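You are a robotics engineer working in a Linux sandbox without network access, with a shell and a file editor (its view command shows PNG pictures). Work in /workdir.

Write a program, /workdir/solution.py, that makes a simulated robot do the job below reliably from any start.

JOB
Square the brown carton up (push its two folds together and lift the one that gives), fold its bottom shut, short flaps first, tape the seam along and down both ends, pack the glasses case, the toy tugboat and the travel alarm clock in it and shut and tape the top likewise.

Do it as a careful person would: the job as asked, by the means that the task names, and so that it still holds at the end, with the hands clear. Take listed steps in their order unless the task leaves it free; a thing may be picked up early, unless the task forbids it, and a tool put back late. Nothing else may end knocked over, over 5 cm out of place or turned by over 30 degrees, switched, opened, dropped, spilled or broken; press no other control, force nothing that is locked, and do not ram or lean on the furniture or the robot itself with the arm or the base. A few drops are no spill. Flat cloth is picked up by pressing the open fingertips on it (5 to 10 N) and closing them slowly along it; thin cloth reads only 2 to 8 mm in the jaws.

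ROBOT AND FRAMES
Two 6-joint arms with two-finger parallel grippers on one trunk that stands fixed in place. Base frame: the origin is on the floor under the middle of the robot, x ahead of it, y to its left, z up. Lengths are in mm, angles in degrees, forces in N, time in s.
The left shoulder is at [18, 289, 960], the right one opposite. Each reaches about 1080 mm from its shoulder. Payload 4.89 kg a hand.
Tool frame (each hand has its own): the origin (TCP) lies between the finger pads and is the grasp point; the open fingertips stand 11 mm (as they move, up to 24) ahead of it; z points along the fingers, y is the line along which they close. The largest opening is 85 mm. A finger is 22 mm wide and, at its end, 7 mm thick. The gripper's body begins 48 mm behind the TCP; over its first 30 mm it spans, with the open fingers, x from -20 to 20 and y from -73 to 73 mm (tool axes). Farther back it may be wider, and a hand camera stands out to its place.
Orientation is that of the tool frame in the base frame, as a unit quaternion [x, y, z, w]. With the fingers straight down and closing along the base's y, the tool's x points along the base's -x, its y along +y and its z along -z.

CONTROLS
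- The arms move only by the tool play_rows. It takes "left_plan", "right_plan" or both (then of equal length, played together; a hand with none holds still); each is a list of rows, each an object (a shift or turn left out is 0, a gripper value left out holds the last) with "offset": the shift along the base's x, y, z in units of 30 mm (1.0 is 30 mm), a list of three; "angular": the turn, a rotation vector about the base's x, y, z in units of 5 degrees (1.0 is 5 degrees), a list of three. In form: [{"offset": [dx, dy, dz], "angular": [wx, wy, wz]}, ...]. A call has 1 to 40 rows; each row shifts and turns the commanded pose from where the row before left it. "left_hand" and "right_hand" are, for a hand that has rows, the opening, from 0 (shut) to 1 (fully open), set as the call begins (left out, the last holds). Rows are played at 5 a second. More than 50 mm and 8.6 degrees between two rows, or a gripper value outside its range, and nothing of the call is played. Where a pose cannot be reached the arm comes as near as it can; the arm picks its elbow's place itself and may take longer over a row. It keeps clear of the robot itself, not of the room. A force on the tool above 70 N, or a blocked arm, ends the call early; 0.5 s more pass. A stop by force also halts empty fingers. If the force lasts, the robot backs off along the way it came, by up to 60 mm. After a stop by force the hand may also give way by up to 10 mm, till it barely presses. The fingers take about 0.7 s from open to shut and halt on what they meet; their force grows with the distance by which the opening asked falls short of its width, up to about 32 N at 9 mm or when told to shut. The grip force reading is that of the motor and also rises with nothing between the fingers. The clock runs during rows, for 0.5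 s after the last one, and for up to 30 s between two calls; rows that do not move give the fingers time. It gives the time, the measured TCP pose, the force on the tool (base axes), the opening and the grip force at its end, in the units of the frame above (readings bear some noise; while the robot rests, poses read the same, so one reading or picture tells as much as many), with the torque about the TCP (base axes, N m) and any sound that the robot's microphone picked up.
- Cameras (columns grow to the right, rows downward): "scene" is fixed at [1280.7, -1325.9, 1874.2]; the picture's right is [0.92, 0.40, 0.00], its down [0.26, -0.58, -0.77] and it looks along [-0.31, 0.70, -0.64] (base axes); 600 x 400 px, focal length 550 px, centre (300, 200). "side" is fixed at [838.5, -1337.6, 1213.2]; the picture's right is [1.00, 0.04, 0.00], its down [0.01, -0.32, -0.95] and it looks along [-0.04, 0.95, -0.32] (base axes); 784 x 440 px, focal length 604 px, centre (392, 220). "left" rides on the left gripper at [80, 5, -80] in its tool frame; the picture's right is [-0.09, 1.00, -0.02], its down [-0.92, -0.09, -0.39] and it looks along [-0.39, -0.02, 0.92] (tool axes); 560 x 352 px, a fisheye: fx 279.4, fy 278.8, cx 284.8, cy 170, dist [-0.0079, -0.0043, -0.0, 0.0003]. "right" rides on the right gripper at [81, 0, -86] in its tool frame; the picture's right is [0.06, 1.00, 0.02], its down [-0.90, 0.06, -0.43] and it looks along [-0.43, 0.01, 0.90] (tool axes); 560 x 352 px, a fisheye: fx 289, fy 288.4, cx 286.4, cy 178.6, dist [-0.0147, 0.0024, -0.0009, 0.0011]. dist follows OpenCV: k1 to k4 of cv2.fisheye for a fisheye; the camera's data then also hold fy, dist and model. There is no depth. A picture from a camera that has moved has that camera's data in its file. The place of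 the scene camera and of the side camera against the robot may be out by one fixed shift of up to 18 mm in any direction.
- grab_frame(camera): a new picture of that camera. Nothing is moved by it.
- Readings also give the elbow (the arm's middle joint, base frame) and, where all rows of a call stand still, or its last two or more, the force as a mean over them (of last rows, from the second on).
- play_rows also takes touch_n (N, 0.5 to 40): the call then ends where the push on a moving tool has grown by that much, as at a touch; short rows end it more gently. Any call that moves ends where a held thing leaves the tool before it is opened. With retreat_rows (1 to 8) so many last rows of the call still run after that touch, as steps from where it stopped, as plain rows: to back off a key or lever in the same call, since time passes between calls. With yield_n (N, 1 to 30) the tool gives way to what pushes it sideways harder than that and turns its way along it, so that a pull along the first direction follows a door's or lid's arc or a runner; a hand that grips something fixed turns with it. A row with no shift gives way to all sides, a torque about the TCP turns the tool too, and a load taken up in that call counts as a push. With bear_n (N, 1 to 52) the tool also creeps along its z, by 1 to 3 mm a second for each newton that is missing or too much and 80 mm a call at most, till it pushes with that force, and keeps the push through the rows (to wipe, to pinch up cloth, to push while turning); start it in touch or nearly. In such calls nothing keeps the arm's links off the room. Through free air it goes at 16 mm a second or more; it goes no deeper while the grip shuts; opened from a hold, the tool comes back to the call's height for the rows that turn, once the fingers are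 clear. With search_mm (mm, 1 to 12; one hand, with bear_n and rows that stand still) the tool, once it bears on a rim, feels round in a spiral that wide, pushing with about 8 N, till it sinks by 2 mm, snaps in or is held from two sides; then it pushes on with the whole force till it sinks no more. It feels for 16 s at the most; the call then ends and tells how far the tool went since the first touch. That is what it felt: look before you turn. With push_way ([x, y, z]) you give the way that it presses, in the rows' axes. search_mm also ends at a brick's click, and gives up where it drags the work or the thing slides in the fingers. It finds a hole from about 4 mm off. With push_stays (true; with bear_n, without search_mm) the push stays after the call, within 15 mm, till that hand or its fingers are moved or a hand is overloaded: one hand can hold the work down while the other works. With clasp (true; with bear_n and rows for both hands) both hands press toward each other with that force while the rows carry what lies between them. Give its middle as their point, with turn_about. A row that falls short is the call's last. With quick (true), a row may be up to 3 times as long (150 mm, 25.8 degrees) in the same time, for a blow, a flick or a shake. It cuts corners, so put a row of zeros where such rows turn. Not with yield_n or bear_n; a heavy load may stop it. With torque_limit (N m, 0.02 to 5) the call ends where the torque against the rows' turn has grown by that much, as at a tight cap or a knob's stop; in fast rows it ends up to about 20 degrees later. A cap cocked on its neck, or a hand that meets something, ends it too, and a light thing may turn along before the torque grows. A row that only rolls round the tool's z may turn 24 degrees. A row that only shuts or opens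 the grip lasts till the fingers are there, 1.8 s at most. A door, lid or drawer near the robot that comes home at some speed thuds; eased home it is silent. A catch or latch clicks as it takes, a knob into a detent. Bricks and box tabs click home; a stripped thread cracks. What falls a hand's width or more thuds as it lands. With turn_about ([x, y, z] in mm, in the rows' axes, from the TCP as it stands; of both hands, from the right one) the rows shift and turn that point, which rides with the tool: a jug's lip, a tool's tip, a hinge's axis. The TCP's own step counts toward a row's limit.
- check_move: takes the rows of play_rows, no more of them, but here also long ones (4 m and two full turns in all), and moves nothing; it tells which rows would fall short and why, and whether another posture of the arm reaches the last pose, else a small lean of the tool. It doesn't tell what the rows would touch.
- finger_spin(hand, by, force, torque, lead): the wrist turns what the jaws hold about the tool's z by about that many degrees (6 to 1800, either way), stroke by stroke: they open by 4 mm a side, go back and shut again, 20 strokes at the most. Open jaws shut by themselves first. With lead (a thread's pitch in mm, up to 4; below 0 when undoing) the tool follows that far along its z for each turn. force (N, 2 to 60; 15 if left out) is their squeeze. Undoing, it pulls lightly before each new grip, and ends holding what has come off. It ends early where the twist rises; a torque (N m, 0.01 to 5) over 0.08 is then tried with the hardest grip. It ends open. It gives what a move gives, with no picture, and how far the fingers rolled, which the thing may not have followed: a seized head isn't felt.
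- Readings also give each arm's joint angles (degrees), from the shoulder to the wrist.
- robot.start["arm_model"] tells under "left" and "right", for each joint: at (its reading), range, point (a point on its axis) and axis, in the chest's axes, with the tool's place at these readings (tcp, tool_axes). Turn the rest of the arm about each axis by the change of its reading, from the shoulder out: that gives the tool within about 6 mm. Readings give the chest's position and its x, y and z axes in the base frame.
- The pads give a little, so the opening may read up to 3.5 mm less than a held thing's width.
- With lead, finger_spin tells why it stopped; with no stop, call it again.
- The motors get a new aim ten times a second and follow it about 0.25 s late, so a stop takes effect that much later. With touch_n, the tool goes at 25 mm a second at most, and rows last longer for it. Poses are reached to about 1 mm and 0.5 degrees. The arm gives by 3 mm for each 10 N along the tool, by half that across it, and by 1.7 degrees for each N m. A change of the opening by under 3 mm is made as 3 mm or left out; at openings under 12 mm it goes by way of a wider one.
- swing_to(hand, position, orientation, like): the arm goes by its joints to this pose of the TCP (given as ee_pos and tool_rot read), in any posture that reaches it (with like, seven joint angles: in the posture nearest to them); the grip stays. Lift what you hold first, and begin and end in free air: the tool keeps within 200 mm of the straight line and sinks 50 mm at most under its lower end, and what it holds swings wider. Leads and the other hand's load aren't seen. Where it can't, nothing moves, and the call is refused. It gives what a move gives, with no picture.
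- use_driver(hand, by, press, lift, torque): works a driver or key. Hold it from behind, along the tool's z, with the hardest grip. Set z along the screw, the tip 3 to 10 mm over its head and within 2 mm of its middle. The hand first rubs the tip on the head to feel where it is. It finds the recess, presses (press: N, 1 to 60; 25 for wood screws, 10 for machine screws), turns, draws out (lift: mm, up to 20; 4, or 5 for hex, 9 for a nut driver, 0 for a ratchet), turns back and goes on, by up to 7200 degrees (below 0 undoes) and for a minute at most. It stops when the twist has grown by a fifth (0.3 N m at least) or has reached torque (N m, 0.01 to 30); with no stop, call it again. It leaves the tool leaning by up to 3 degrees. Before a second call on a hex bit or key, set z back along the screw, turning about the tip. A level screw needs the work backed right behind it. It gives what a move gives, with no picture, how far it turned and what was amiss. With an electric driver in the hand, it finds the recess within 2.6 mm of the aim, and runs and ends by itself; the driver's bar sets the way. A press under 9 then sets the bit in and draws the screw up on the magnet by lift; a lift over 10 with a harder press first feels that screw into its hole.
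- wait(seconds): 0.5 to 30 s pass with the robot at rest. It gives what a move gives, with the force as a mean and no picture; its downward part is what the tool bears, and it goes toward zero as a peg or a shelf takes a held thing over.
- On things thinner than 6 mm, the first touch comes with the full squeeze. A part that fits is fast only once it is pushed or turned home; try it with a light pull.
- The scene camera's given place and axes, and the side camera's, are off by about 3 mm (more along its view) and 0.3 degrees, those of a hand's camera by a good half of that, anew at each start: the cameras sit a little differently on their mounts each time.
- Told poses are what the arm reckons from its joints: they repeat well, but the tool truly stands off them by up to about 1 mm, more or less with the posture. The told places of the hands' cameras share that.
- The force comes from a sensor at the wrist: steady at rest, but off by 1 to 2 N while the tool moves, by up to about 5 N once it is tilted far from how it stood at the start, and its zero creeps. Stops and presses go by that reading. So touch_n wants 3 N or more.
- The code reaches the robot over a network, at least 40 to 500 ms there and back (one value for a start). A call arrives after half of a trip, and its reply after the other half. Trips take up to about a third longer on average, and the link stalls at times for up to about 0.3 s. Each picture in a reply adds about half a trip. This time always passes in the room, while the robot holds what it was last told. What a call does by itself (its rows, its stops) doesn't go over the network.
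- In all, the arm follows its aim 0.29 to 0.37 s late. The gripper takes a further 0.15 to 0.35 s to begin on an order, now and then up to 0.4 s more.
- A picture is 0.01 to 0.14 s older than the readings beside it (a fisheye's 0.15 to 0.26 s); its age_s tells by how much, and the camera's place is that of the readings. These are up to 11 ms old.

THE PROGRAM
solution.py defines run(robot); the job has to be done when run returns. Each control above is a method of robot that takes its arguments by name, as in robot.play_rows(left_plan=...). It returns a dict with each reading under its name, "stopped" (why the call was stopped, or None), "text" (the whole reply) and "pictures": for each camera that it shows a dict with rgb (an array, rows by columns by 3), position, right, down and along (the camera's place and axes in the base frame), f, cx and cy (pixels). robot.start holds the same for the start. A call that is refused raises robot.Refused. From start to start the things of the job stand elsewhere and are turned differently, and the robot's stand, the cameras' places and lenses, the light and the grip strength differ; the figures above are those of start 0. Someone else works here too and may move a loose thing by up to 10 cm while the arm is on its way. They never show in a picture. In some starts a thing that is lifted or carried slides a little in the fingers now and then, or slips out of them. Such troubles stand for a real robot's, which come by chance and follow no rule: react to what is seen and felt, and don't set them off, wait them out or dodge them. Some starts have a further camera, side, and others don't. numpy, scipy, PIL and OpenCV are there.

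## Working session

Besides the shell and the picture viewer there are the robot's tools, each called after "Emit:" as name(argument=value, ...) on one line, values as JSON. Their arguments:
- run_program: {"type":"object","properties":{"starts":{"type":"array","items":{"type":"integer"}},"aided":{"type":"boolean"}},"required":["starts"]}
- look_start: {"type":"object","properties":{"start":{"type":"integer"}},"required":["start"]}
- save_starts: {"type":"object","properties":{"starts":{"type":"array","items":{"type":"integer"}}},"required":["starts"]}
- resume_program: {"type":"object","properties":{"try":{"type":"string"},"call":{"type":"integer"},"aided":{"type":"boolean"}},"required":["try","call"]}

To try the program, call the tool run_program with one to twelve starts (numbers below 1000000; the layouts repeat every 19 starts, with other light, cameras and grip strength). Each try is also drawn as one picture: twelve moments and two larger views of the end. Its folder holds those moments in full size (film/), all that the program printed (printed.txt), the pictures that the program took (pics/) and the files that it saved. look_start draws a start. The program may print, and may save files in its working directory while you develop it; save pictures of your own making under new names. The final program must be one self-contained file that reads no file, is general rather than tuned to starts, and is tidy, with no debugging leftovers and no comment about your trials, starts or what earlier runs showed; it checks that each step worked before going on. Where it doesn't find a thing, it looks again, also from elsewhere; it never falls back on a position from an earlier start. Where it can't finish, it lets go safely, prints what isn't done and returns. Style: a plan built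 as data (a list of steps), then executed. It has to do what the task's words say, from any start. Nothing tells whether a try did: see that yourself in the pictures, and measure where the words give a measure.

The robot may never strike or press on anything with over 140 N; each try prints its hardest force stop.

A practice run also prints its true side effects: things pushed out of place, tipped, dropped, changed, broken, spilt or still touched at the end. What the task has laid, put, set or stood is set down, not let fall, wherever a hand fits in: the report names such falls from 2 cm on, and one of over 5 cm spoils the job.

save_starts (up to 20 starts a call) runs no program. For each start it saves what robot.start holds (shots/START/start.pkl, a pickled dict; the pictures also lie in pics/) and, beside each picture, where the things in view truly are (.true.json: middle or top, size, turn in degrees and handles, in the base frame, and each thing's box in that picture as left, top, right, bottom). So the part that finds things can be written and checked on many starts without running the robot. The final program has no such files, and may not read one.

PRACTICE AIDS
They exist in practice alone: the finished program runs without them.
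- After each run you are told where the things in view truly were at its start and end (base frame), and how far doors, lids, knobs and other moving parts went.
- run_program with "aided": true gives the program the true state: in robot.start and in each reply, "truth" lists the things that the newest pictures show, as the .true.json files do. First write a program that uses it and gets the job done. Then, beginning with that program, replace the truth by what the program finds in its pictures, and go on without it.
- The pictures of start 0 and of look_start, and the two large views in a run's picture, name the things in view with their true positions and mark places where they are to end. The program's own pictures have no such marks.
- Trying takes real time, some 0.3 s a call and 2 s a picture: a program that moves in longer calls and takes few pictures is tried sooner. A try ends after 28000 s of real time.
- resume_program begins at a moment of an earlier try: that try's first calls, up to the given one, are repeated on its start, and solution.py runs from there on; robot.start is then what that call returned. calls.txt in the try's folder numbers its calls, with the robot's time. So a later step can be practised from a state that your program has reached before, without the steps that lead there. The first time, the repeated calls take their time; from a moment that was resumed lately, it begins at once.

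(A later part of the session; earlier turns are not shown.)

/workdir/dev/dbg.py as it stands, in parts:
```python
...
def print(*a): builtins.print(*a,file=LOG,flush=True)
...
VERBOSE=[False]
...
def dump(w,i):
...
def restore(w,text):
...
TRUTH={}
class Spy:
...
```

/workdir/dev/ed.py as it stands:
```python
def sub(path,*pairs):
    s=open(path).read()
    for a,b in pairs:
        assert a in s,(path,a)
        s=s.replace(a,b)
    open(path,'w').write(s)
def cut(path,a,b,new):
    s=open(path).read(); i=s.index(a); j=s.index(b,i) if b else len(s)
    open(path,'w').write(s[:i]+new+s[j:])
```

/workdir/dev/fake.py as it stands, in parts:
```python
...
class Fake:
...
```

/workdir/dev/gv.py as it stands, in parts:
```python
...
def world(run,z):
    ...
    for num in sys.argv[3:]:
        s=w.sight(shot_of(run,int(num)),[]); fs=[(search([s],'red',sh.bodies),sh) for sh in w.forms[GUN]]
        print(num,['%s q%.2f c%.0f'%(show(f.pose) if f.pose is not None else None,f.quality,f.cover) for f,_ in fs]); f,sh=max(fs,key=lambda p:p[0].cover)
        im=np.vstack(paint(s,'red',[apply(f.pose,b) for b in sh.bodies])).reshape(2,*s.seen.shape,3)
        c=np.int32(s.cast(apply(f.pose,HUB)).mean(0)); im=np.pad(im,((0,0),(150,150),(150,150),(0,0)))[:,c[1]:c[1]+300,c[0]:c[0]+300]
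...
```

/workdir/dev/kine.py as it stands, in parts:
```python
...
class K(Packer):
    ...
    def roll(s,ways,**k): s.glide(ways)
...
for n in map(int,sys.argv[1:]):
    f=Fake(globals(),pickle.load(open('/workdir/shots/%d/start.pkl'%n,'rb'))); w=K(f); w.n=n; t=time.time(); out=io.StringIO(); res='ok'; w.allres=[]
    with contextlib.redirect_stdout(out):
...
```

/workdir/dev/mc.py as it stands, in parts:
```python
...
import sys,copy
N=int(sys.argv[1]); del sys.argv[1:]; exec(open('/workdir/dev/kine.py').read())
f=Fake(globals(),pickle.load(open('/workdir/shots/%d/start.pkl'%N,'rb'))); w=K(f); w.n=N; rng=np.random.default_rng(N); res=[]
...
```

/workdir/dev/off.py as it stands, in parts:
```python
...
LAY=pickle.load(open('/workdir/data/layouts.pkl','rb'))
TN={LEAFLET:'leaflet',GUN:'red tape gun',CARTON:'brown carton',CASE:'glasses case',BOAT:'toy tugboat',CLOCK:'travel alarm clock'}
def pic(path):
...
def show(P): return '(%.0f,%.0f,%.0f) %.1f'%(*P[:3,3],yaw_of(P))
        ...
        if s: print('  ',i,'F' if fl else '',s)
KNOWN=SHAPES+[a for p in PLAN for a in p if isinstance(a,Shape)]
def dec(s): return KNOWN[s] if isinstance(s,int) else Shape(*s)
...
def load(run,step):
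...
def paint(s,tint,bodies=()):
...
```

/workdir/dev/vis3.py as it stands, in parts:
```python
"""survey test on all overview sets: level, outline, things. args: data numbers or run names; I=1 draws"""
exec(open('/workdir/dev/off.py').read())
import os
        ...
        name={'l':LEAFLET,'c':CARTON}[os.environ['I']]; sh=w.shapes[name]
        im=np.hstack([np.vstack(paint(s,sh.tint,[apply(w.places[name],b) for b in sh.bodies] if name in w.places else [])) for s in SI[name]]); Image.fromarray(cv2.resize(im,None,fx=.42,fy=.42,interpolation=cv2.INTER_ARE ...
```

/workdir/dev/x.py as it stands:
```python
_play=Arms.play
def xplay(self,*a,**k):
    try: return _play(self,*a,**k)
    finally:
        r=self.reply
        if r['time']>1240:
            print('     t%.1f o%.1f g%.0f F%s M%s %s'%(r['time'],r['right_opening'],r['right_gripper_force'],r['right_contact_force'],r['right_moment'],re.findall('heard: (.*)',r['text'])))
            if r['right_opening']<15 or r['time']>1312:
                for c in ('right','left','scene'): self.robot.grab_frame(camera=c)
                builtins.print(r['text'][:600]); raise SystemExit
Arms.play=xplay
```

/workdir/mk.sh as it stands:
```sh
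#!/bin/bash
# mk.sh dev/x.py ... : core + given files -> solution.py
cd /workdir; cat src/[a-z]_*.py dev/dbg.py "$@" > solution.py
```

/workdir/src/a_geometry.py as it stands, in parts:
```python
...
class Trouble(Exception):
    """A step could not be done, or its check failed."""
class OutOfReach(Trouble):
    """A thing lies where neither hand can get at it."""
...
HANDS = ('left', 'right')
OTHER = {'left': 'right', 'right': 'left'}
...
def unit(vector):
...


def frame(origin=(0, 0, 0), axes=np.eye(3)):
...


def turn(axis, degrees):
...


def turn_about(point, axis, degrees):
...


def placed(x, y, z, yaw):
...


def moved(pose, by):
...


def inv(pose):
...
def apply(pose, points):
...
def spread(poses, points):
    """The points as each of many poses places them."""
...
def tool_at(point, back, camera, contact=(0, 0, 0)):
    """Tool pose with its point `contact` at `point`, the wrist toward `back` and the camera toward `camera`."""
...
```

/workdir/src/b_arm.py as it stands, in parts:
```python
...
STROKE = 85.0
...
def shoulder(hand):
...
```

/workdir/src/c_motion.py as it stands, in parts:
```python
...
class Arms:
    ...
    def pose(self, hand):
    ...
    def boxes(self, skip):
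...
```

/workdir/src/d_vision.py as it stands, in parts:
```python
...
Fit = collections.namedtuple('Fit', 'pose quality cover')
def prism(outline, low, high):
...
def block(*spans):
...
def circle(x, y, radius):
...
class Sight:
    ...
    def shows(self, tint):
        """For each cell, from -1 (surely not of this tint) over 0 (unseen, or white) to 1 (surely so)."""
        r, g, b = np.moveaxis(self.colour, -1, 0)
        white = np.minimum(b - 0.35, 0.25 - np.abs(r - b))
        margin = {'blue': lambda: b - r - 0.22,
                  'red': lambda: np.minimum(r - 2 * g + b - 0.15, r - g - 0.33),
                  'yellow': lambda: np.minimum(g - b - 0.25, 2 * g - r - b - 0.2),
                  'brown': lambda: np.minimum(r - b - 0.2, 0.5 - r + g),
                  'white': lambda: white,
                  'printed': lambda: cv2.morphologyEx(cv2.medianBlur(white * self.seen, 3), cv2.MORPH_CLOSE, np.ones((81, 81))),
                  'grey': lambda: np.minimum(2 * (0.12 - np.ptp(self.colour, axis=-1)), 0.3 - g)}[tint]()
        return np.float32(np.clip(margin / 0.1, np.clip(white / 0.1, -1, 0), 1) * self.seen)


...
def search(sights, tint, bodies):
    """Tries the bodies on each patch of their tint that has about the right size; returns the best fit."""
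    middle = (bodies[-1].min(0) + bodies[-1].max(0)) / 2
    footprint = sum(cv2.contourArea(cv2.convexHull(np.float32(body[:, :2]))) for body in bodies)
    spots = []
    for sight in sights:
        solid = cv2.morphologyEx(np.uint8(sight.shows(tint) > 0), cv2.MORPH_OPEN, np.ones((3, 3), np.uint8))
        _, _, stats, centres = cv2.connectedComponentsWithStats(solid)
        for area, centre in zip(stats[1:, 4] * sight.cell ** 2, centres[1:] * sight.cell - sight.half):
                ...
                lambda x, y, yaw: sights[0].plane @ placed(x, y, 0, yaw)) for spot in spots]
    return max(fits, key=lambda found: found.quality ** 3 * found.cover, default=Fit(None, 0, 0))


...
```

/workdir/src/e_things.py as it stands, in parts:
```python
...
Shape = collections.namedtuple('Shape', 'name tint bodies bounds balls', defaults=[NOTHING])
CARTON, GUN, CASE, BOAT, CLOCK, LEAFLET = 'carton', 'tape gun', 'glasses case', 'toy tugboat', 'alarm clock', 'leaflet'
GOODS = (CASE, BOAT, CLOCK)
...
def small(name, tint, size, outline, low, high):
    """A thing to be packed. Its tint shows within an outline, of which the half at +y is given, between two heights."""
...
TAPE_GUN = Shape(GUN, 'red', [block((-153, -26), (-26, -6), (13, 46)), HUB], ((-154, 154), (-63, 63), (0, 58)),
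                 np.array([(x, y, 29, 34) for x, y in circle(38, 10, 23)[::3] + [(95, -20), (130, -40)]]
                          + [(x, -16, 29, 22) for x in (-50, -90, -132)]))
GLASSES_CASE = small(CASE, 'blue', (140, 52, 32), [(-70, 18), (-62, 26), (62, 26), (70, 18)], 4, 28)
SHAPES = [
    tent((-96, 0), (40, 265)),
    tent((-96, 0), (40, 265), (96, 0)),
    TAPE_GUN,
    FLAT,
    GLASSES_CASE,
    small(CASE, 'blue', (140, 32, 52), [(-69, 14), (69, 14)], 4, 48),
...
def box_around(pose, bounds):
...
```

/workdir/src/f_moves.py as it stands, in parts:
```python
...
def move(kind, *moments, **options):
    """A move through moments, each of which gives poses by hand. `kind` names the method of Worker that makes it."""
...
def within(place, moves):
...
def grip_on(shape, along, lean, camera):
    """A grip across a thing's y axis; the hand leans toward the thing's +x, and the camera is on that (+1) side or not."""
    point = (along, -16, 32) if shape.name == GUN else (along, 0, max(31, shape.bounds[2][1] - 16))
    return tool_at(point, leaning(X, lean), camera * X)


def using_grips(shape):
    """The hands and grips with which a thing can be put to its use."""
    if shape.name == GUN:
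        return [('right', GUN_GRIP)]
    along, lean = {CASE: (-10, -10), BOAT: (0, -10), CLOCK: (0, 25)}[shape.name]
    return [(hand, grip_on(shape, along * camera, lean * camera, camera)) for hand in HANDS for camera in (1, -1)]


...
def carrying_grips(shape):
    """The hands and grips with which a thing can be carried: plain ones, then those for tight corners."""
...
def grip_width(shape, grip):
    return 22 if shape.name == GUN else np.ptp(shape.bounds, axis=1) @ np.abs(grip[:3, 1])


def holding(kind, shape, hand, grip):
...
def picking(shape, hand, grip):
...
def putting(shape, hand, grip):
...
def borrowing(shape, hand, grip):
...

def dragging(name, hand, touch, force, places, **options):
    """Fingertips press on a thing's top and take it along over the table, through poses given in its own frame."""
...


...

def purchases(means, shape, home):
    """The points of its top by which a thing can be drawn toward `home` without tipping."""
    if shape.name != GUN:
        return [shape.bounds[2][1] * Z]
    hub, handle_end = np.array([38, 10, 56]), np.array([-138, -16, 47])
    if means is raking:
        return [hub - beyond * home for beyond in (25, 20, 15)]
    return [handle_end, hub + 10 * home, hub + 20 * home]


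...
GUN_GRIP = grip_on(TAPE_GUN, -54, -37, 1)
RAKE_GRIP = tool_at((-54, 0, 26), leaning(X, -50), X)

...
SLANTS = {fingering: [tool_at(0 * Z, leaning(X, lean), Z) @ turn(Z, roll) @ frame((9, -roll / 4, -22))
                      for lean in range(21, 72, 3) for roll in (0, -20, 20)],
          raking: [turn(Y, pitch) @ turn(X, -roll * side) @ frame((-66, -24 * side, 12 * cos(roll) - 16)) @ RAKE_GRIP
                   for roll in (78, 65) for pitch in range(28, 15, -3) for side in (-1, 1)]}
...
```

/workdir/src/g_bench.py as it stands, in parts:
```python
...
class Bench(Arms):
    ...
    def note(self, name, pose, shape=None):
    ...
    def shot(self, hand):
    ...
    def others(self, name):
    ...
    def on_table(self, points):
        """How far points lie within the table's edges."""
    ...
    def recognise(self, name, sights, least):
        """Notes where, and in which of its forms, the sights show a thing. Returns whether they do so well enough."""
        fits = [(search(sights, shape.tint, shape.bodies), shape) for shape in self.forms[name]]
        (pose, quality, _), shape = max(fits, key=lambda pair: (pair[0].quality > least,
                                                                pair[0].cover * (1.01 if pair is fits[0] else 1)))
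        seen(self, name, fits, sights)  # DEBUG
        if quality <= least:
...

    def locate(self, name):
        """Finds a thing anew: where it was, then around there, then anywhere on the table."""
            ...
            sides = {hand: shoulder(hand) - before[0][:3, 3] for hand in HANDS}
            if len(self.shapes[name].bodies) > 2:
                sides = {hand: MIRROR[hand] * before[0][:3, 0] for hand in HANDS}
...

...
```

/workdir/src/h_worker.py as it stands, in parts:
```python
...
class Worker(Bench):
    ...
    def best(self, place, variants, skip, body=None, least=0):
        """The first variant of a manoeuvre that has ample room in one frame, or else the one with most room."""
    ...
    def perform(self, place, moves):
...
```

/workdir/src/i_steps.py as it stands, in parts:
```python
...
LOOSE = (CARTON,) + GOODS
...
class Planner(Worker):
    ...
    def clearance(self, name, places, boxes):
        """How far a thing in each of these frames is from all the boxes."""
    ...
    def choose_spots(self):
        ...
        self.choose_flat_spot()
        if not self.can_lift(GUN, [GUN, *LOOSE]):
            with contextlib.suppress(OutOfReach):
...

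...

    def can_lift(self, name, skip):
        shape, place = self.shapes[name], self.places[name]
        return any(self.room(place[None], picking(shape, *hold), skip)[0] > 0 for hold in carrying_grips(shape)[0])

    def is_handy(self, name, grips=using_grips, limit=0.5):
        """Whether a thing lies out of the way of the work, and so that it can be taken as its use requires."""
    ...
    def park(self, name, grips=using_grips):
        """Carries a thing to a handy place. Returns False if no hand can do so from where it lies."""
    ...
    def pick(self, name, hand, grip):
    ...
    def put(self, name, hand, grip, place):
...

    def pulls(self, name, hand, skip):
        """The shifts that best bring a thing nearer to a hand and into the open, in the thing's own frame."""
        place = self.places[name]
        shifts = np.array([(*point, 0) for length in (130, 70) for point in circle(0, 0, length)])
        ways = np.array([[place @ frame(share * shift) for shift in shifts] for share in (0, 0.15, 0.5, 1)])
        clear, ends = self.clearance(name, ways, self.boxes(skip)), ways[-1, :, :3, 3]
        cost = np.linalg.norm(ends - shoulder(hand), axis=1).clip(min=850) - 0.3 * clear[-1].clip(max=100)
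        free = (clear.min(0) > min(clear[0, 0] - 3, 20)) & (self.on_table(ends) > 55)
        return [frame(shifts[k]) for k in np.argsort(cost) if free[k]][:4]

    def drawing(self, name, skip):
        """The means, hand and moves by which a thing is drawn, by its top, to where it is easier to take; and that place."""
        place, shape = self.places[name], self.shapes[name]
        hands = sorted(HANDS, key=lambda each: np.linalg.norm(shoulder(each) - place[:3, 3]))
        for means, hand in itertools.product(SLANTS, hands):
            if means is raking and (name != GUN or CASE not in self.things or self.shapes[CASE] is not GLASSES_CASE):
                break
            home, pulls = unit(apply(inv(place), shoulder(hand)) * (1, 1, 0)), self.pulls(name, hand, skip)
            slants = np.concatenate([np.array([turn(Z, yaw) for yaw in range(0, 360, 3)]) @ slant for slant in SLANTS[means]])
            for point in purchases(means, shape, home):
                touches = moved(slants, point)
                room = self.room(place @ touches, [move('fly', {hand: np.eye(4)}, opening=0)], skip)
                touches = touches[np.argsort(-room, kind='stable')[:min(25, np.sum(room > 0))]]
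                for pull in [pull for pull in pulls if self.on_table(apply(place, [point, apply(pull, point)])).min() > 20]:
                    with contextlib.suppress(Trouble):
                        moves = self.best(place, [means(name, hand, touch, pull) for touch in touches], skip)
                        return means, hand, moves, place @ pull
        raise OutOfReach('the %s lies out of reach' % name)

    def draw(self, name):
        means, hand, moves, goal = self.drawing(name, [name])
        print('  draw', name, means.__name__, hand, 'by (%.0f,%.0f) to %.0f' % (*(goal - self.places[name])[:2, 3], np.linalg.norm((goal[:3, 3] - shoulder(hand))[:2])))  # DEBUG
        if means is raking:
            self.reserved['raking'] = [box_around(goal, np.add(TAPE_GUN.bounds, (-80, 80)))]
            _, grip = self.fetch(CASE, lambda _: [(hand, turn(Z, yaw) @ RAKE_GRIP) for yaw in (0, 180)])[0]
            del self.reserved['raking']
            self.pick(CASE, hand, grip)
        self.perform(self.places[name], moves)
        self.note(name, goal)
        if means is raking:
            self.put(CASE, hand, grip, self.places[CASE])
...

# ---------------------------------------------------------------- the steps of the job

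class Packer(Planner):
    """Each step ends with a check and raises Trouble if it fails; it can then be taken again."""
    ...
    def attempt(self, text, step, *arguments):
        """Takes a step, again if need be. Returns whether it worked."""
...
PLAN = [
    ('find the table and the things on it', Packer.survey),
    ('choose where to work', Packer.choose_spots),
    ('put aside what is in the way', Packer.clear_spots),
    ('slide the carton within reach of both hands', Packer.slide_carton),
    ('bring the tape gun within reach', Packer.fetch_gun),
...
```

```bash
cd /workdir
python3 - <<'EOF'
import sys; sys.path.insert(0,'dev')
from ed import *
sub('src/d_vision.py',
("""                  'white': lambda: white,
""","""                  'white': lambda: white,
                  'warm or bright': lambda: np.maximum(r - b - 0.3, g - 0.3),
"""),
("""    return max(fits, key=lambda found: found.quality ** 3 * found.cover, default=Fit(None, 0, 0))
""","""    fits = [each for each in fits if np.all(np.abs(apply(inv(sights[0].plane) @ each.pose, middle)[:2]) < sights[0].half)]
    return max(fits, key=lambda each: each.quality ** 3 * each.cover, default=Fit(None, 0, 0))
"""))
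sub('src/e_things.py',
("""GLASSES_CASE = small(""","""FLIP = turn_about(np.array([0, -2, 29]), X, 180)
PLATE = prism([(-42, -32), (-42, 25), (64, 26), (146, -46), (138, -56)], 0, 2)
OVERTURNED_GUN = Shape(GUN, 'warm or bright',
                       [apply(FLIP, body) for body in (TAPE_GUN.bodies[0], PLATE, prism(circle(38, 10, 53), 5, 55))],
                       ((-154, 154), (-67, 59), (0, 66)), TAPE_GUN.balls * (1, -1, 1, 1))
GLASSES_CASE = small("""),
("""    TAPE_GUN,
""","""    TAPE_GUN,
    OVERTURNED_GUN,
"""))
sub('src/f_moves.py',
("point = (along, -16, 32) if shape.name == GUN else","point = (along, -16, 32) if shape is TAPE_GUN else"),
("""    if shape.name == GUN:
        plain, tight = [(0, -60, lean) for lean in (0, -25, -50)], [(0, -60, 25)]
""","""    if shape is TAPE_GUN:
        plain, tight = [(0, -60, lean) for lean in (0, -25, -50)], [(0, -60, 25)]
    elif shape is OVERTURNED_GUN:
        plain, tight = [(0, -33, lean) for lean in (0, -20, 20)], []
"""),
("""    return 22 if shape.name == GUN else np.ptp(shape.bounds, axis=1) @ np.abs(grip[:3, 1])
""","""    if shape.name == GUN:
        return 22 if grip[0, 3] < -45 else 56
    return np.ptp(shape.bounds, axis=1) @ np.abs(grip[:3, 1])
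"""),
("""def dragging(name,""",'''def passing(giver, grip, new_grip):
    """One hand holds the gun in the air, and the other takes it over."""
    return [holding('hold', TAPE_GUN, giver, grip),
            move('fly', {giver: grip}),
            move('fly', {OTHER[giver]: new_grip @ frame(-85 * Z)}, opening=grip_width(TAPE_GUN, new_grip) + 29),
            move('creep', {OTHER[giver]: new_grip}),
            holding('take', TAPE_GUN, OTHER[giver], new_grip),
            move('release', hand=giver, opening=STROKE),
            move('glide', {giver: grip @ frame(-85 * Z)})]


def dragging(name,'''),
('''def purchases(means, shape, home):
    """The points of its top by which a thing can be drawn toward `home` without tipping."""
    if shape.name != GUN:
''','''def purchases(means, shape, home, pull):
    """The points of its top by which an arm that comes from `home` can draw a thing along `pull` without tipping it."""
    if shape is not TAPE_GUN:
'''),
("hub - beyond * home for beyond","hub - beyond * pull for beyond"),
("""RAKE_GRIP = tool_at(""","""ROLL_GRIP = tool_at((38, 52, 30), Y, X)
RAKE_GRIP = tool_at("""))
sub('src/g_bench.py',
("""        fits = [(search(sights, shape.tint, shape.bodies), shape) for shape in self.forms[name]]
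        (pose, quality, _), shape = max(fits, key=lambda pair: (pair[0].quality > least,
                                                                pair[0].cover * (1.01 if pair is fits[0] else 1)))
""","""        def merit(pair):
            (_, quality, cover), usual = pair[0], pair is fits[0]
            return quality > least, quality + 0.15 * usual if name == GUN else cover * (1 + 0.01 * usual)

        fits = [(search(sights, shape.tint, shape.bodies), shape) for shape in self.forms[name]]
        (pose, quality, _), shape = max(fits, key=merit)
"""))
s=open('src/i_steps.py').read()
a=s.index("    def pulls(self"); b=s.index("# ---------------------------------------------------------------- the steps of the job")
s=s[:a]+'''    def pulls(self, name, hand, skip):
        """The shifts that best bring a thing nearer to a hand and into the open, in the thing's own frame."""
        place, balls = self.places[name], self.shapes[name].balls[:, :3]
        shifts = np.array([(*point, 0) for length in (130, 70) for point in circle(0, 0, length)])
        ways = np.array([[place @ frame(share * shift) for shift in shifts] for share in (0, 0.15, 0.5, 1)])
        clear, ends = self.clearance(name, ways, self.boxes(skip)), ways[-1, :, :3, 3]
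        cost = np.linalg.norm(ends - shoulder(hand), axis=1).clip(min=850) - 0.3 * clear[-1].clip(max=100)
        cost -= 60 * self.can_lift(name, ways[-1], skip) + 0.5 * self.on_table(spread(ways[-1], balls)).min(-1).clip(max=0)
        free = (clear.min(0) > min(clear[0, 0] - 3, 20)) & (self.on_table(ends) > 55)
        return [frame(shifts[k]) for k in np.argsort(cost) if free[k]][:4]

    def drawing(self, name, skip):
        """The means, hand and moves by which a thing is drawn, by its top, to where it is easier to take; and that place."""
        place, shape = self.places[name], self.shapes[name]
        hands = sorted(HANDS, key=lambda each: np.linalg.norm(shoulder(each) - place[:3, 3]))
        for means, hand in itertools.product(SLANTS, hands):
            if means is raking and (shape is not TAPE_GUN or CASE not in self.things or self.shapes[CASE] is not GLASSES_CASE):
                break
            home = unit(apply(inv(place), shoulder(hand)) * (1, 1, 0))
            slants = np.concatenate([np.array([turn(Z, yaw) for yaw in range(0, 360, 3)]) @ slant for slant in SLANTS[means]])
            for pull in self.pulls(name, hand, skip):
                for point in purchases(means, shape, home, unit(pull[:3, 3])):
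                    touches = moved(slants, point)
                    room = self.room(place @ touches, [move('fly', {hand: np.eye(4)}, opening=0)], skip)
                    touches = touches[np.argsort(-room, kind='stable')[:min(25, np.sum(room > 0))]]
                    if self.on_table(apply(place, [point, apply(pull, point)])).min() > 20:
                        with contextlib.suppress(Trouble):
                            moves = self.best(place, [means(name, hand, touch, pull) for touch in touches], skip)
                            return means, hand, moves, place @ pull
        raise OutOfReach('the %s lies out of reach' % name)

    @contextlib.contextmanager
    def keeping_free(self, name, place):
        """Reserves, for a while, the room around a place of a thing."""
        self.reserved[name] = [box_around(place, np.add(self.shapes[name].bounds, (-70, 70)))]
        try:
            yield
        finally:
            del self.reserved[name]

    def draw(self, name):
        means, hand, moves, goal = self.drawing(name, [name])
        print('  draw', name, means.__name__, hand, 'by (%.0f,%.0f) to %.0f' % (*(goal - self.places[name])[:2, 3], np.linalg.norm((goal[:3, 3] - shoulder(hand))[:2])))  # DEBUG
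        if means is raking:
            with self.keeping_free(name, goal):
                _, grip = self.fetch(CASE, lambda _: [(hand, turn(Z, yaw) @ RAKE_GRIP) for yaw in (0, 180)])[0]
            self.pick(CASE, hand, grip)
        self.perform(self.places[name], moves)
        self.note(name, goal)
        if means is raking:
            self.put(CASE, hand, grip, self.places[CASE])

    def make_room(self, name):
        """Takes away one of the goods that lie close to a thing. Returns False if there is none that can be."""
        place = self.places[name]
        near = [other for other in self.others(name) if other in GOODS and self.clearance(name, place, [self.things[other]]) < 45]
        for other in near:
            self.locate(other)
        with self.keeping_free(name, place):
            return any(map(self.park, near))

    def hand_over(self, giver, grip, new_grip):
        moves, angles = passing(giver, grip, new_grip), range(0, 360, 30)
        turns = np.array([turn(Z, yaw) @ turn(Y, pitch) @ turn(X, roll) for pitch in (60, 30, 0) for yaw in angles for roll in angles])
        places = np.concatenate([moved(turns, spot) for spot in block((650, 500), (0, -150, 150), [self.table + 480])])
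        self.perform(places[np.argmax(self.room(places, moves, []))], moves)

    def turn_gun_over(self):
        """Rights the gun by passing it to the other hand and back. Returns False if no hand can take it where it lies."""
        place = self.places[GUN]
        for hand, grip in carrying_grips(OVERTURNED_GUN)[0]:
            by_handle = frame(GUN_GRIP[:3, 3], grip[:3, :3])
            if self.room(place[None], picking(OVERTURNED_GUN, hand, grip) + putting(TAPE_GUN, hand, by_handle), [GUN])[0] > 0:
                self.pick(GUN, hand, grip)
                self.hand_over(hand, FLIP @ grip, ROLL_GRIP)
                self.hand_over(OTHER[hand], ROLL_GRIP, by_handle)
                self.held, self.shapes[GUN] = (GUN, hand, by_handle), TAPE_GUN
                self.put(GUN, hand, by_handle, place)
                return True
        return False

    def fetch(self, name, grips=using_grips):
        """Sees to it that a thing lies handy. Returns the hands and grips that can take it for its use."""
        for limit in np.linspace(0.5, 1.5, 10):
            place, shape = self.locate(name), self.shapes[name]
            if shape is not OVERTURNED_GUN and self.is_handy(name, grips, limit):
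                rooms = [self.room(place[None], borrowing(shape, *hold), [name])[0] for hold in grips(shape)]
                return [hold for hold, room in zip(grips(shape), rooms) if room >= min(4, max(rooms))]
            carried = self.turn_gun_over() if shape is OVERTURNED_GUN else self.park(name, grips)
            if not carried and not self.make_room(name):
                self.draw(name)
        raise Trouble('the %s cannot be taken' % name)


'''+s[b:]
open('src/i_steps.py','w').write(s)
sub('src/i_steps.py',
("""    def can_lift(self, name, skip):
        shape, place = self.shapes[name], self.places[name]
        return any(self.room(place[None], picking(shape, *hold), skip)[0] > 0 for hold in carrying_grips(shape)[0])
""","""    def can_lift(self, name, places, skip):
        shape = self.shapes[name]
        return np.max([self.room(places, picking(shape, *hold), skip) for hold in carrying_grips(shape)[0]], 0) > 0
"""),
("self.can_lift(GUN, [GUN, *LOOSE])","self.can_lift(GUN, self.places[GUN][None], [GUN, *LOOSE])[0]"))
# keep old state indices valid
for f in ('dev/dbg.py','dev/off.py'):
    sub(f,("KNOWN=SHAPES+[a for p in PLAN for a in p if isinstance(a,Shape)]","KNOWN=[s for s in SHAPES if s is not OVERTURNED_GUN]+[a for p in PLAN for a in p if isinstance(a,Shape)]+[OVERTURNED_GUN]"))
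sub('dev/gv.py',("search([s],'red',sh.bodies)","search([s],sh.tint,sh.bodies)"),("key=lambda p:p[0].cover)","key=lambda p:p[0].quality)"),("paint(s,'red',","paint(s,sh.tint,"))
EOF
python3 dev/gv.py 059_start216 717 235 247 345 360;  python3 dev/gv.py 059_start220 719.5 141 358 443 1448 1487; python3 dev/gv.py 059_start217 716.5 546 549 554 557
```

```text
T [ 0.  -2.5] 0.0
235 ['(1118,-478,717) 116.2 q1.00 c3685', '(1116,-484,717) 132.9 q0.49 c4885']
247 ['(999,-467,717) 114.1 q0.99 c3378', '(712,-230,717) -148.4 q0.49 c7786']
345 ['(883,-413,717) 112.9 q1.00 c3548', '(831,-416,717) 56.9 q0.56 c5000']
360 ['(883,-413,717) 112.8 q1.00 c3634', '(831,-417,717) 57.1 q0.56 c5007']
T [ 2.7 -3.7] 0.5
141 ['(1179,259,720) 102.6 q0.99 c4012', '(1172,254,720) 121.8 q0.54 c6274']
358 ['(965,38,720) 107.7 q1.00 c2775', '(954,104,720) -87.7 q0.59 c5601']
443 ['(951,58,720) 108.2 q1.00 c2914', '(941,123,720) -87.4 q0.59 c5619']
1448 ['(949,137,720) 111.5 q0.86 c3247', '(883,163,720) 15.5 q0.38 c6307']
1487 ['(909,189,720) 111.6 q0.97 c3325', '(848,188,720) 50.2 q0.40 c5992']
T [ 0. -5.] 0.0
546 ['None q0.00 c0', '(1046,-730,716) 48.6 q0.94 c8242']
549 ['(1046,-732,716) 20.8 q0.47 c505', '(1046,-730,716) 48.8 q0.95 c7417']
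554 ['(941,-736,716) -30.8 q0.30 c303', '(1045,-730,716) 45.7 q0.89 c9053']
557 ['None q0.00 c0', '(1052,-734,716) 49.8 q0.50 c4217']
```

```bash
cd /workdir && cat > dev/mg.py <<'EOF'
"""Monte Carlo for the gun: mg.py layout MODE count. MODE d: noisy draws in step 4; o: gun dropped overturned; u: dropped upright"""
import sys,copy
N,MODE,CNT=int(sys.argv[1]),sys.argv[2],int(sys.argv[3]); del sys.argv[1:]; exec(open('/workdir/dev/kine.py').read())
f=Fake(globals(),pickle.load(open('/workdir/shots/%d/start.pkl'%N,'rb'))); w=K(f); w.n=N; res=[]
def clone(w):
    f=w.robot; w.robot=None; memo={id(s):s for s in KNOWN}; v=copy.deepcopy(w,memo); w.robot=f; v.robot=copy.copy(f); v.robot.P=dict(f.P); v.robot.o=dict(f.o); return v
D=K.draw
def noisy(s,name):
    a=s.places[name]; D(s,name); b=s.places[name]
    s.note(name,moved(a,(b-a)[:3,3]*rng.uniform(0.5,1)+(*rng.normal(0,5,2),0))@turn_about(np.array([38,10,0]),Z,rng.normal(0,9)))
K.draw=noisy
H=K.turn_gun_over
def over(s):
    r=H(s); print('OVER'*r); return r
K.turn_gun_over=over
for i,(text,step,*a) in enumerate(PLAN):
    step=getattr(K,step.__name__); rng=np.random.default_rng(0)
    if i in ((4,) if MODE=='d' else (10,19)):
        for k in range(CNT):
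            v=clone(w); rng=np.random.default_rng(100*i+k); out=io.StringIO()
            while 1:
                P=moved(w.places[GUN],apply(turn(Z,rng.uniform(0,360)),rng.uniform(0,10 if MODE=='d' else 200)*X))@turn(Z,rng.normal(0,1 if MODE=='d' else 50))
                if v.clearance(GUN,P[None],v.boxes([GUN]))[0]>0 and v.on_table(P[:3,3])>40: break
            v.note(GUN,P,OVERTURNED_GUN if MODE=='o' else TAPE_GUN); t=time.time()
            with contextlib.redirect_stdout(out):
                try: v.fetch(GUN); e=''
                except Trouble as x: Q=v.places[GUN]; e='[%s %s r%.0f]'%(str(x).replace('the ','').replace('tape gun','')[:38],show(Q),min(np.linalg.norm((Q[:3,3]-shoulder(h))[:2]) for h in HANDS)); pickle.dump({k:getattr(v,k) for k in 'table things top places work_spot flat_spot reserved'.split()},open('/workdir/tmp/mg_%d_%d.pkl'%(N,len(res)),'wb'))
            c=''.join('O' if 'OVER' in l else 'r' if 'raking' in l else 'd' if 'draw' in l else 'P' if 'park tape' in l else 'p' if 'park' in l else '' for l in out.getvalue().split('\n'))
            res.append((c or '.')+e)
        if MODE=='d' or i==19: break
    with contextlib.redirect_stdout(io.StringIO()): step(w,*a)
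print(N,MODE,' '.join(res),flush=True)
EOF
export OMP_NUM_THREADS=1 OPENBLAS_NUM_THREADS=1; (timeout 560 python3 dev/mg.py 11 d 8 2>&1 | tail -3 & timeout 560 python3 dev/mg.py 8 o 4 2>&1 | tail -3; wait)
```

```text
8 o OdP .[no camera gets view that is needed (1051,-573,717) -40.9 r1003] dOP dOP O .[no camera gets view that is needed (1031,-669,717) -6.0 r1003] dOP O
11 d rddP rddP rddP rddP rddP rddP rddP rddP
```

```bash
cd /workdir && sed 's/except Trouble as x: Q=/except Trouble as x: import traceback; traceback.print_exc(limit=-4); print(v.things[GUN],v.load,file=sys.stderr); Q=/' dev/mg.py > /tmp/mg.py && OMP_NUM_THREADS=1 timeout 500 python3 /tmp/mg.py 8 o 2 2>&1 | cut -c1-160 | head -24
```

```text
Traceback (most recent call last):
  File "/tmp/mg.py", line 26, in <module>
    try: v.fetch(GUN); e=''
         ~~~~~~~^^^^^
  File "/workdir/src/i_steps.py", line 279, in fetch
    place, shape = self.locate(name), self.shapes[name]
                   ~~~~~~~~~~~^^^^^^
  File "/workdir/src/g_bench.py", line 131, in locate
    shot = self.look(before, 25 + 0.3 * before[1][2] + 60 * (misses % 2), sides)
  File "/workdir/src/g_bench.py", line 83, in look
    raise Trouble('no camera gets the view that is needed')
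Trouble: no camera gets the view that is needed
(array([[   0.8,    0.7,    0. , 1048.8],
       [  -0.7,    0.8,    0. , -576.1],
       [   0. ,    0. ,    1. ,  750. ],
       [   0. ,    0. ,    0. ,    1. ]]), array([154.,  63.,  33.])) {'left': array([], shape=(0, 4), dtype=float64), 'right': array([], shape=(0, 4), dtype=fl
Traceback (most recent call last):
  File "/tmp/mg.py", line 26, in <module>
    try: v.fetch(GUN); e=''
         ~~~~~~~^^^^^
  File "/workdir/src/i_steps.py", line 279, in fetch
    place, shape = self.locate(name), self.shapes[name]
                   ~~~~~~~~~~~^^^^^^
  File "/workdir/src/g_bench.py", line 131, in locate
```

```bash
cd /workdir && python3 - <<'EOF'
import sys; sys.path.insert(0,'dev')
from ed import *
sub('src/g_bench.py',("if len(self.shapes[name].bodies) > 2:","if name == CARTON and len(self.shapes[name].bodies) > 1:"))
EOF
cat > /tmp/t.py <<'EOF'
__name__='x'
exec(open('/workdir/dev/gv.py').read())
import base64
run='059_start217'; w=world(run,716.5); w.reserved={}; w.choose_spots(); del w.reserved['sliding'],w.reserved['squaring']
for n in GOODS: del w.things[n],w.forms[n]
sh=PLAN[18][3]; w.forms[CARTON]=[sh]; w.note(CARTON,placed(641,-76,w.table,-51),sh); w.note(GUN,placed(1046,-730,w.table,49),TAPE_GUN)
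def enc(s): return next(i for i,k in enumerate(KNOWN) if k is s)
d={k:getattr(w,k) for k in 'table things top places work_spot flat_spot reserved'.split()}; d['shapes']={k:enc(v) for k,v in w.shapes.items()}; d['forms']={k:[enc(s) for s in v] for k,v in w.forms.items()}
open('/workdir/dev/x217.py','w').write('''
def run(robot):
    VERBOSE[0]=True; w=Packer(Spy(robot)); restore(w,%r)
    for h in HANDS: w.shot(h)
    H=Packer.hand_over
    def ho(s,giver,*a):
        H(s,giver,*a); s.shot(giver); s.shot(OTHER[giver]); print('  TRUTH',TRUTH.get('red tape gun'), (s.pose(OTHER[giver])@inv(a[1])@frame(29*Z))[:3].round(2).T.tolist())
    Packer.hand_over=ho
    for st in PLAN[19:]:
        if not w.attempt(*st): builtins.print('GAVE UP'); break
'''%base64.b64encode(pickle.dumps(d)).decode())
EOF
python3 /tmp/t.py && ./mk.sh dev/x217.py; awk '/grab_frame/{n++; if(n>=72&&n<=79) print n, $0}' runs/059_start217/calls.txt; ls runs/059_start217/pics/*.png | grep -v /000_ | grep -n "544_\|546_"
```

```text
T [ 0. -5.] 0.0
  work [637. -74. 716.] -50 1.46
  flat [ 659. -134.  716.] -60 0.09
72 427 1220.7 s grab_frame
73 434 1249.8 s grab_frame
74 436 1256.9 s grab_frame
75 439 1261.7 s grab_frame
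76 441 1266.2 s grab_frame
77 447 1283.3 s grab_frame
78 454 1313.3 s grab_frame
79 458 1327.7 s grab_frame
83:runs/059_start217/pics/544_left.png
84:runs/059_start217/pics/546_right.png
```

```bash
cd /workdir && awk '/grab_frame/{n++; if(n>=83&&n<=84) print n, $0}' runs/059_start217/calls.txt
```

```text
83 488 1446.5 s grab_frame
84 490 1453.9 s grab_frame
```

Emit:
resume_program(try="059_start217", call=488, aided=true)

```text
start 217: the program ran to its end; ended at 2275 s after 291 calls; force stops 0; side effects: lp gun on the floor; picture: runs/060_start217/film.png
truly, at the start (base frame, mm): brown carton middle [840.0, -325.0, 718.0], turned -56.0 degrees; glasses case middle [692.0, -242.0, 733.0], turned -129.0 degrees; brown carton inside top [805.0, -349.0, 795.0], turned -56.0 degrees; toy tugboat middle [720.0, -53.0, 739.0], turned 131.0 degrees; travel alarm clock middle [843.0, -151.0, 744.0], turned 12.0 degrees; brown carton left bottom flap middle [752.0, -342.0, 725.0], turned to 0.0 degrees (shut 90.0, open 0.0); brown carton front bottom flap middle [769.0, -374.0, 718.0], turned to 0.0 degrees (shut 90.0, open 0.0); brown carton back bottom flap middle [853.0, -498.0, 727.0], turned to 0.0 degrees (shut 90.0, open 0.0)
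truly, at the end (base frame, mm): brown carton middle [700.0, -27.0, 767.0], turned -51.0 degrees; glasses case middle [594.0, -80.0, 740.0], turned -53.0 degrees; brown carton inside top [641.0, -76.0, 724.0], turned -51.0 degrees; toy tugboat middle [661.0, -43.0, 744.0], turned 131.0 degrees; travel alarm clock middle [693.0, -140.0, 751.0], turned -141.0 degrees
truly, parts that move: brown carton left bottom flap turns from 90 (shut) to 0 (open) degrees: 0 at the start, -0.1 to 123.4 on the way, 89.7 at the end; brown carton front bottom flap turns from 90 (shut) to 0 (open) degrees: 0 at the start, 0 to 90.3 on the way, 90 at the end; brown carton back bottom flap turns from 90 (shut) to 0 (open) degrees: 0 at the start, 0 to 90.3 on the way, 90 at the end; brown carton left top flap turns from 90 (shut) to 0 (open) degrees: 0 at the start, -0.1 to 122.5 on the way, 86.3 at the end; brown carton left wall turns from 90 (shut) to 0 (open) degrees: 2 at the start, 2 to 135 on the way, 89.8 at the end; brown carton front top flap turns from 90 (shut) to 0 (open) degrees: 0 at the start, 0 to 76.1 on the way, 42.1 at the end; brown carton back wall turns from 90 (shut) to 0 (open) degrees: 178 at the start, 45 to 178 on the way, 90.2 at the end; brown carton back top flap turns from 90 (shut) to 0 (open) degrees: 0 at the start, -0.1 to 75.8 on the way, 42.7 at the end
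T 0 something is in the way of the left hand
T 0 something is in the way of the left hand
T 0 something is in the way of the right hand
T 0 the tape gun is not to be seen as it should be
T 0 the tape gun is not to be seen as it should be
T 0 the tape gun is not to be seen as it should be
T 0 the tape gun is not to be seen as it should be
T 0 the tape gun is not to be seen as it should be
GAVE UP
```

```bash
cd /workdir; grep -v "^  find\|^  locate carton" runs/060_start217/log.txt | head -52 | cut -c1-190; ls runs/060_start217/pics/*.png | sed 's/.*\///; s/.png//; s/_right/r/; s/_left/l/' | sort -n | head -34 | tr '\n' ' '
```

```text
  locate gun (1048,-730) 50 err 1 -5 1 tilt 174 0.30/11 0.95/7757
  draw tape gun fingering right by (-83,100) to 929
  verify tape gun -0.70
    feel r F[-2.1,1.8,17.2] off[0.0,0.0,-14.4] o0  t1488
    glide r F[0.1,-4.5,18.5] off o0  t1493
    glide r F[0.1,-0.1,-0.5] off o0  t1495
  locate gun (966,-635) 51 err 3 -4 1 tilt 174 0.00/0 0.97/7897
  verify tape gun -0.45
  verify tape gun -0.12
    take l F[0.9,0.1,0.6] off o85 g0 | r F[-0.1,-0.1,0.3] off o58 g32  t1536
    glide r F[0.2,-0.4,-4.4] off o58  t1538
Could not tape the top: something is in the way of the left hand.
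TROUBLE something is in the way of the left hand t1561
  TRUTH ftf=42.1 btf=42.7 ltf=86.3 rtf=86.3 lw=89.8 box [641.0, -76.0, 724.0] -51.0 case [594.0, -80.0, 740.0] -53.0; tugboat [661.0, -43.0, 744.0] 131.0; clock [693.0, -140.0, 751.0] -141.0
    land r F[-0.1,0.1,3.2] off o58  t1584
    glide r F[-0.3,0.1,3.9] off o78  t1589
  locate gun (962,-641) 51 err 3 -4 1 tilt 174 0.00/0 0.98/7726
  verify tape gun -0.51
  verify tape gun -0.18
    take l F[0.8,2.7,0.7] off o85 g0 | r F[-0.1,-0.3,0.2] off o58 g32  t1633
    glide r F[-0.0,0.2,-4.8] off o58  t1635
Could not tape the top: something is in the way of the left hand.
TROUBLE something is in the way of the left hand t1654
  TRUTH ftf=42.1 btf=42.7 ltf=86.3 rtf=86.3 lw=89.8 box [641.0, -76.0, 724.0] -51.0 case [594.0, -80.0, 740.0] -53.0; tugboat [661.0, -43.0, 744.0] 131.0; clock [693.0, -140.0, 751.0] -141.0
    land r F[-0.1,-0.4,2.7] off o57  t1677
    glide r F[-0.3,0.1,3.7] off o78  t1682
  locate gun (960,-647) 57 err 3 -4 1 tilt 174 0.00/0 0.97/7641
  verify tape gun -0.42
  verify tape gun -0.15
    take l F[1.0,1.8,0.7] off o85 g0 | r F[0.5,-0.1,1.8] off o58 g33  t1726
    glide r F[0.3,-0.0,-4.4] off o58  t1728
    take l F[1.2,2.1,2.0] off o51 g32 | r F[-2.0,-1.3,-2.0] off o58 g32  t1750
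    glide r F[-3.2,2.4,0.7] off o85  t1756
  TRUTH {'name': 'red tape gun', 'centre': [679.0, 12.0, 1191.0], 'size': [307.0, 125.0, 58.0], 'yaw': 99.0, 'tilt': 75, 'foot_top_z': [1030.0, 1352.0], 'handles': [[697.0, -60.0, 1251.0]]} 
Could not tape the top: something is in the way of the right hand.
TROUBLE something is in the way of the right hand t1784
  TRUTH ftf=42.1 btf=42.7 ltf=86.3 box [641.0, -76.0, 724.0] -51.0 case [594.0, -80.0, 740.0] -53.0; tugboat [661.0, -43.0, 744.0] 131.0; clock [693.0, -140.0, 751.0] -141.0; gun [661.0, 6.0
  locate gun  0.00/0 0.00/0
  locate gun  0.00/0 0.00/0
  locate gun  0.00/0 0.00/0
  locate gun  0.00/0 0.00/0
  locate gun  0.00/0 0.00/0
  locate gun  0.00/0 0.00/0
Could not tape the top: the tape gun is not to be seen as it should be.
TROUBLE the tape gun is not to be seen as it should be t1894
  TRUTH  box [641.0, -76.0, 724.0] -51.0 case [594.0, -80.0, 740.0] -53.0; tugboat [661.0, -43.0, 744.0] 131.0; clock [693.0, -140.0, 751.0] -141.0
  locate gun  0.00/0 0.00/0
  locate gun  0.00/0 0.00/0
  locate gun  0.00/0 0.00/0
  locate gun  0.00/0 0.00/0
  locate gun  0.00/0 0.00/0
  locate gun  0.00/0 0.00/0
545l 547l 548r 551r 555r 567r 571r 573r 583_scene 584_scene 594r 596r 600r 602r 611_scene 612_scene 622r 624r 628r 630r 642r 643l 650_scene 651_scene 657r 659r 661r 664l 665r 667l 668r 670r 672r 675l 
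```

```bash
cd /workdir && grep "TRUTH {" runs/060_start217/log.txt | cut -c185-400; grep -o "gun \[.*" runs/060_start217/log.txt; python3 - <<'EOF'
from PIL import Image
import json,numpy as np
R='/workdir/runs/060_start217/pics/'
ims=[]
for n in ('583_scene','611_scene','650_scene'):
    d=json.load(open(R+n+'.json')); p=np.array([650,0,1196.])-d['position']; c=d['cx']+d['f']*(p@d['right'])/(p@d['along']); r=d['cy']+d['f']*(p@d['down'])/(p@d['along'])
    ims.append(Image.open(R+n+'.png').convert('RGB').crop((int(c-80),int(r-70),int(c+80),int(r+70))).resize((400,350),Image.BICUBIC))
im=Image.new('RGB',(1200,702))
for i,x in enumerate(ims): im.paste(x,(400*i,0))
for i,n in enumerate(('642_right','643_left')): im.paste(Image.open(R+n+'.png'),(560*i,350))
im.save('/tmp/a.png')
EOF
```

```text
.0]]} [[-0.0, 0.5, -0.87], [-0.49, 0.75, 0.44], [0.87, 0.43, 0.24], [674.45, 11.55, 1202.63]]
gun [685.0, 13.0, 1208.0] 77.0
gun [687.0, 10.0, 1210.0] 70.0
gun [661.0, 6.0, 1221.0] 73.0
```

View /tmp/a.png

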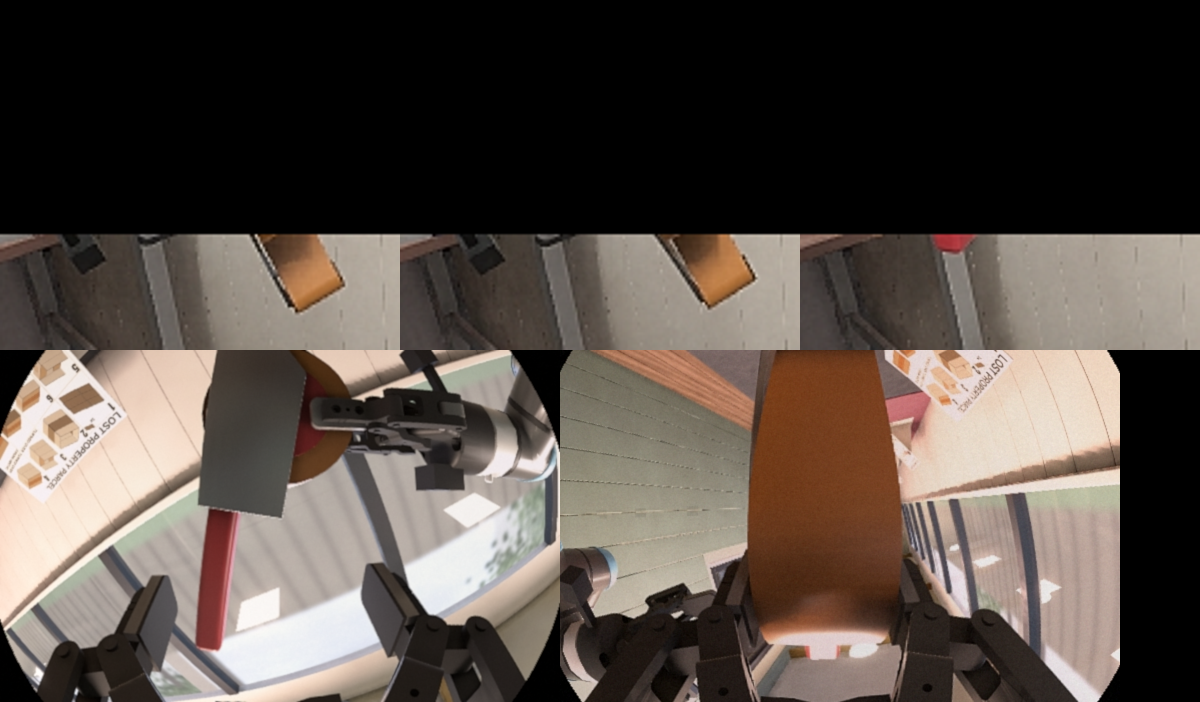

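```bash
cd /workdir && python3 - <<'EOF'
import sys; sys.path.insert(0,'dev')
from ed import *
s=open('src/f_moves.py').read()
a=s.index("def passing("); b=s.index("def dragging(")
s=s[:a]+'''def righting(hand, by_plate, by_handle):
    """The other hand takes the gun by its roll, turns it round as it hangs, and gives it back."""
    def passing(giver, grip, new_grip):
        return [holding('hold', TAPE_GUN, giver, grip),
                move('fly', {giver: grip}),
                move('fly', {OTHER[giver]: new_grip @ frame(-110 * Z)}, opening=STROKE),
                move('creep', {OTHER[giver]: new_grip}),
                holding('take', TAPE_GUN, OTHER[giver], new_grip),
                move('release', hand=giver, opening=STROKE),
                move('glide', {giver: grip @ frame(-(220 if giver == hand else 110) * Z)})]

    sagged = turn_about(by_plate[:3, 3], Y, -9) @ by_plate
    return (within(ON_EDGE, passing(hand, FLIP @ sagged, ROLL_GRIP))
            + within(turn(Z, 180) @ ON_EDGE, passing(OTHER[hand], ROLL_GRIP, by_handle)))


'''+s[b:]
s=s.replace("ROLL_GRIP = tool_at((38, 52, 30), Y, X)\n","ROLL_GRIP = tool_at((28, 52, 30), Y, X)\nON_EDGE = frame((-28, 30, 60)) @ turn(X, 90)\n")
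open('src/f_moves.py','w').write(s)
s=open('src/i_steps.py').read()
a=s.index("    def hand_over("); b=s.index("    def fetch(self")
s=s[:a]+'''    def roomiest(self, places, moves, skip):
        room = self.room(places, moves, skip)
        if room.max(initial=0) <= 0:
            raise Trouble('the arms have no room for this')
        return places[np.argmax(room)]

    def turn_gun_over(self):
        """Rights a gun that has fallen on its roll. Returns False if no hand can take it where it lies."""
        place, on_edge = self.places[GUN], ON_EDGE @ ROLL_GRIP
        for hand, by_plate in carrying_grips(OVERTURNED_GUN)[0]:
            by_handle = frame(GUN_GRIP[:3, 3], by_plate[:3, :3])
            if self.room(place[None], picking(OVERTURNED_GUN, hand, by_plate) + putting(TAPE_GUN, hand, by_handle), [GUN])[0] > 0:
                break
        else:
            return False
        spots, moves = self.spots(np.clip(TAPE_GUN.bounds, -80, 80), 50, range(0, 360, 15), 0), righting(hand, by_plate, by_handle)
        aloft = self.roomiest(moved(spots, 400 * Z), moves, [GUN])
        refuge = self.roomiest(spots[self.clearance(GUN, spots, self.boxes([GUN])) > 10], putting(TAPE_GUN, OTHER[hand], on_edge), [GUN])
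        self.pick(GUN, hand, by_plate)
        try:
            self.perform(aloft, moves)
        finally:
            if len(self.load[OTHER[hand]]):
                self.held, self.places[GUN] = (GUN, OTHER[hand], on_edge), refuge
        self.held, self.shapes[GUN] = (GUN, hand, by_handle), TAPE_GUN
        self.put(GUN, hand, by_handle, place)
        return True

'''+s[b:]
open('src/i_steps.py','w').write(s)
s=open('dev/x217.py').read()
a=s.index("    H=Packer.hand_over"); b=s.index("    for st in PLAN")
s=s[:a]+'''    H=Packer.creep
    def cr(s,ways,**k):
        h=next(iter(ways))
        if len(s.load[OTHER[h]]):
            s.shot(h); t=TRUTH.get('red tape gun'); print('  TRUTH',t and (t['centre'],t['yaw'],t.get('tilt'),t['handles']),'goal',ways[h][0][:3,3].round(),ways[h][0][:3,1].round(2))
        H(s,ways,**k)
    Packer.creep=cr
'''+s[b:]
open('dev/x217.py','w').write(s)
EOF
export OMP_NUM_THREADS=1 OPENBLAS_NUM_THREADS=1; (for n in 8 0; do timeout 280 python3 dev/mg.py $n o 2 2>&1 | tail -3; done & for n in 11 4; do timeout 280 python3 dev/mg.py $n o 2 2>&1 | tail -3; done; wait)
```

```text
8 o .[arms have no room for this (934,-587,717) 97.9 r890] .[arms have no room for this (1051,-573,717) -40.9 r1003] .[arms have no room for this (1083,-444,717) 13.1 r1023] .[arms have no room for this (1031,-669,717) -6.0 r1003]
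11 o dOP OP OP OP
0 o dOP dO dO dO
4 o dddOP ddO dOP OP
```

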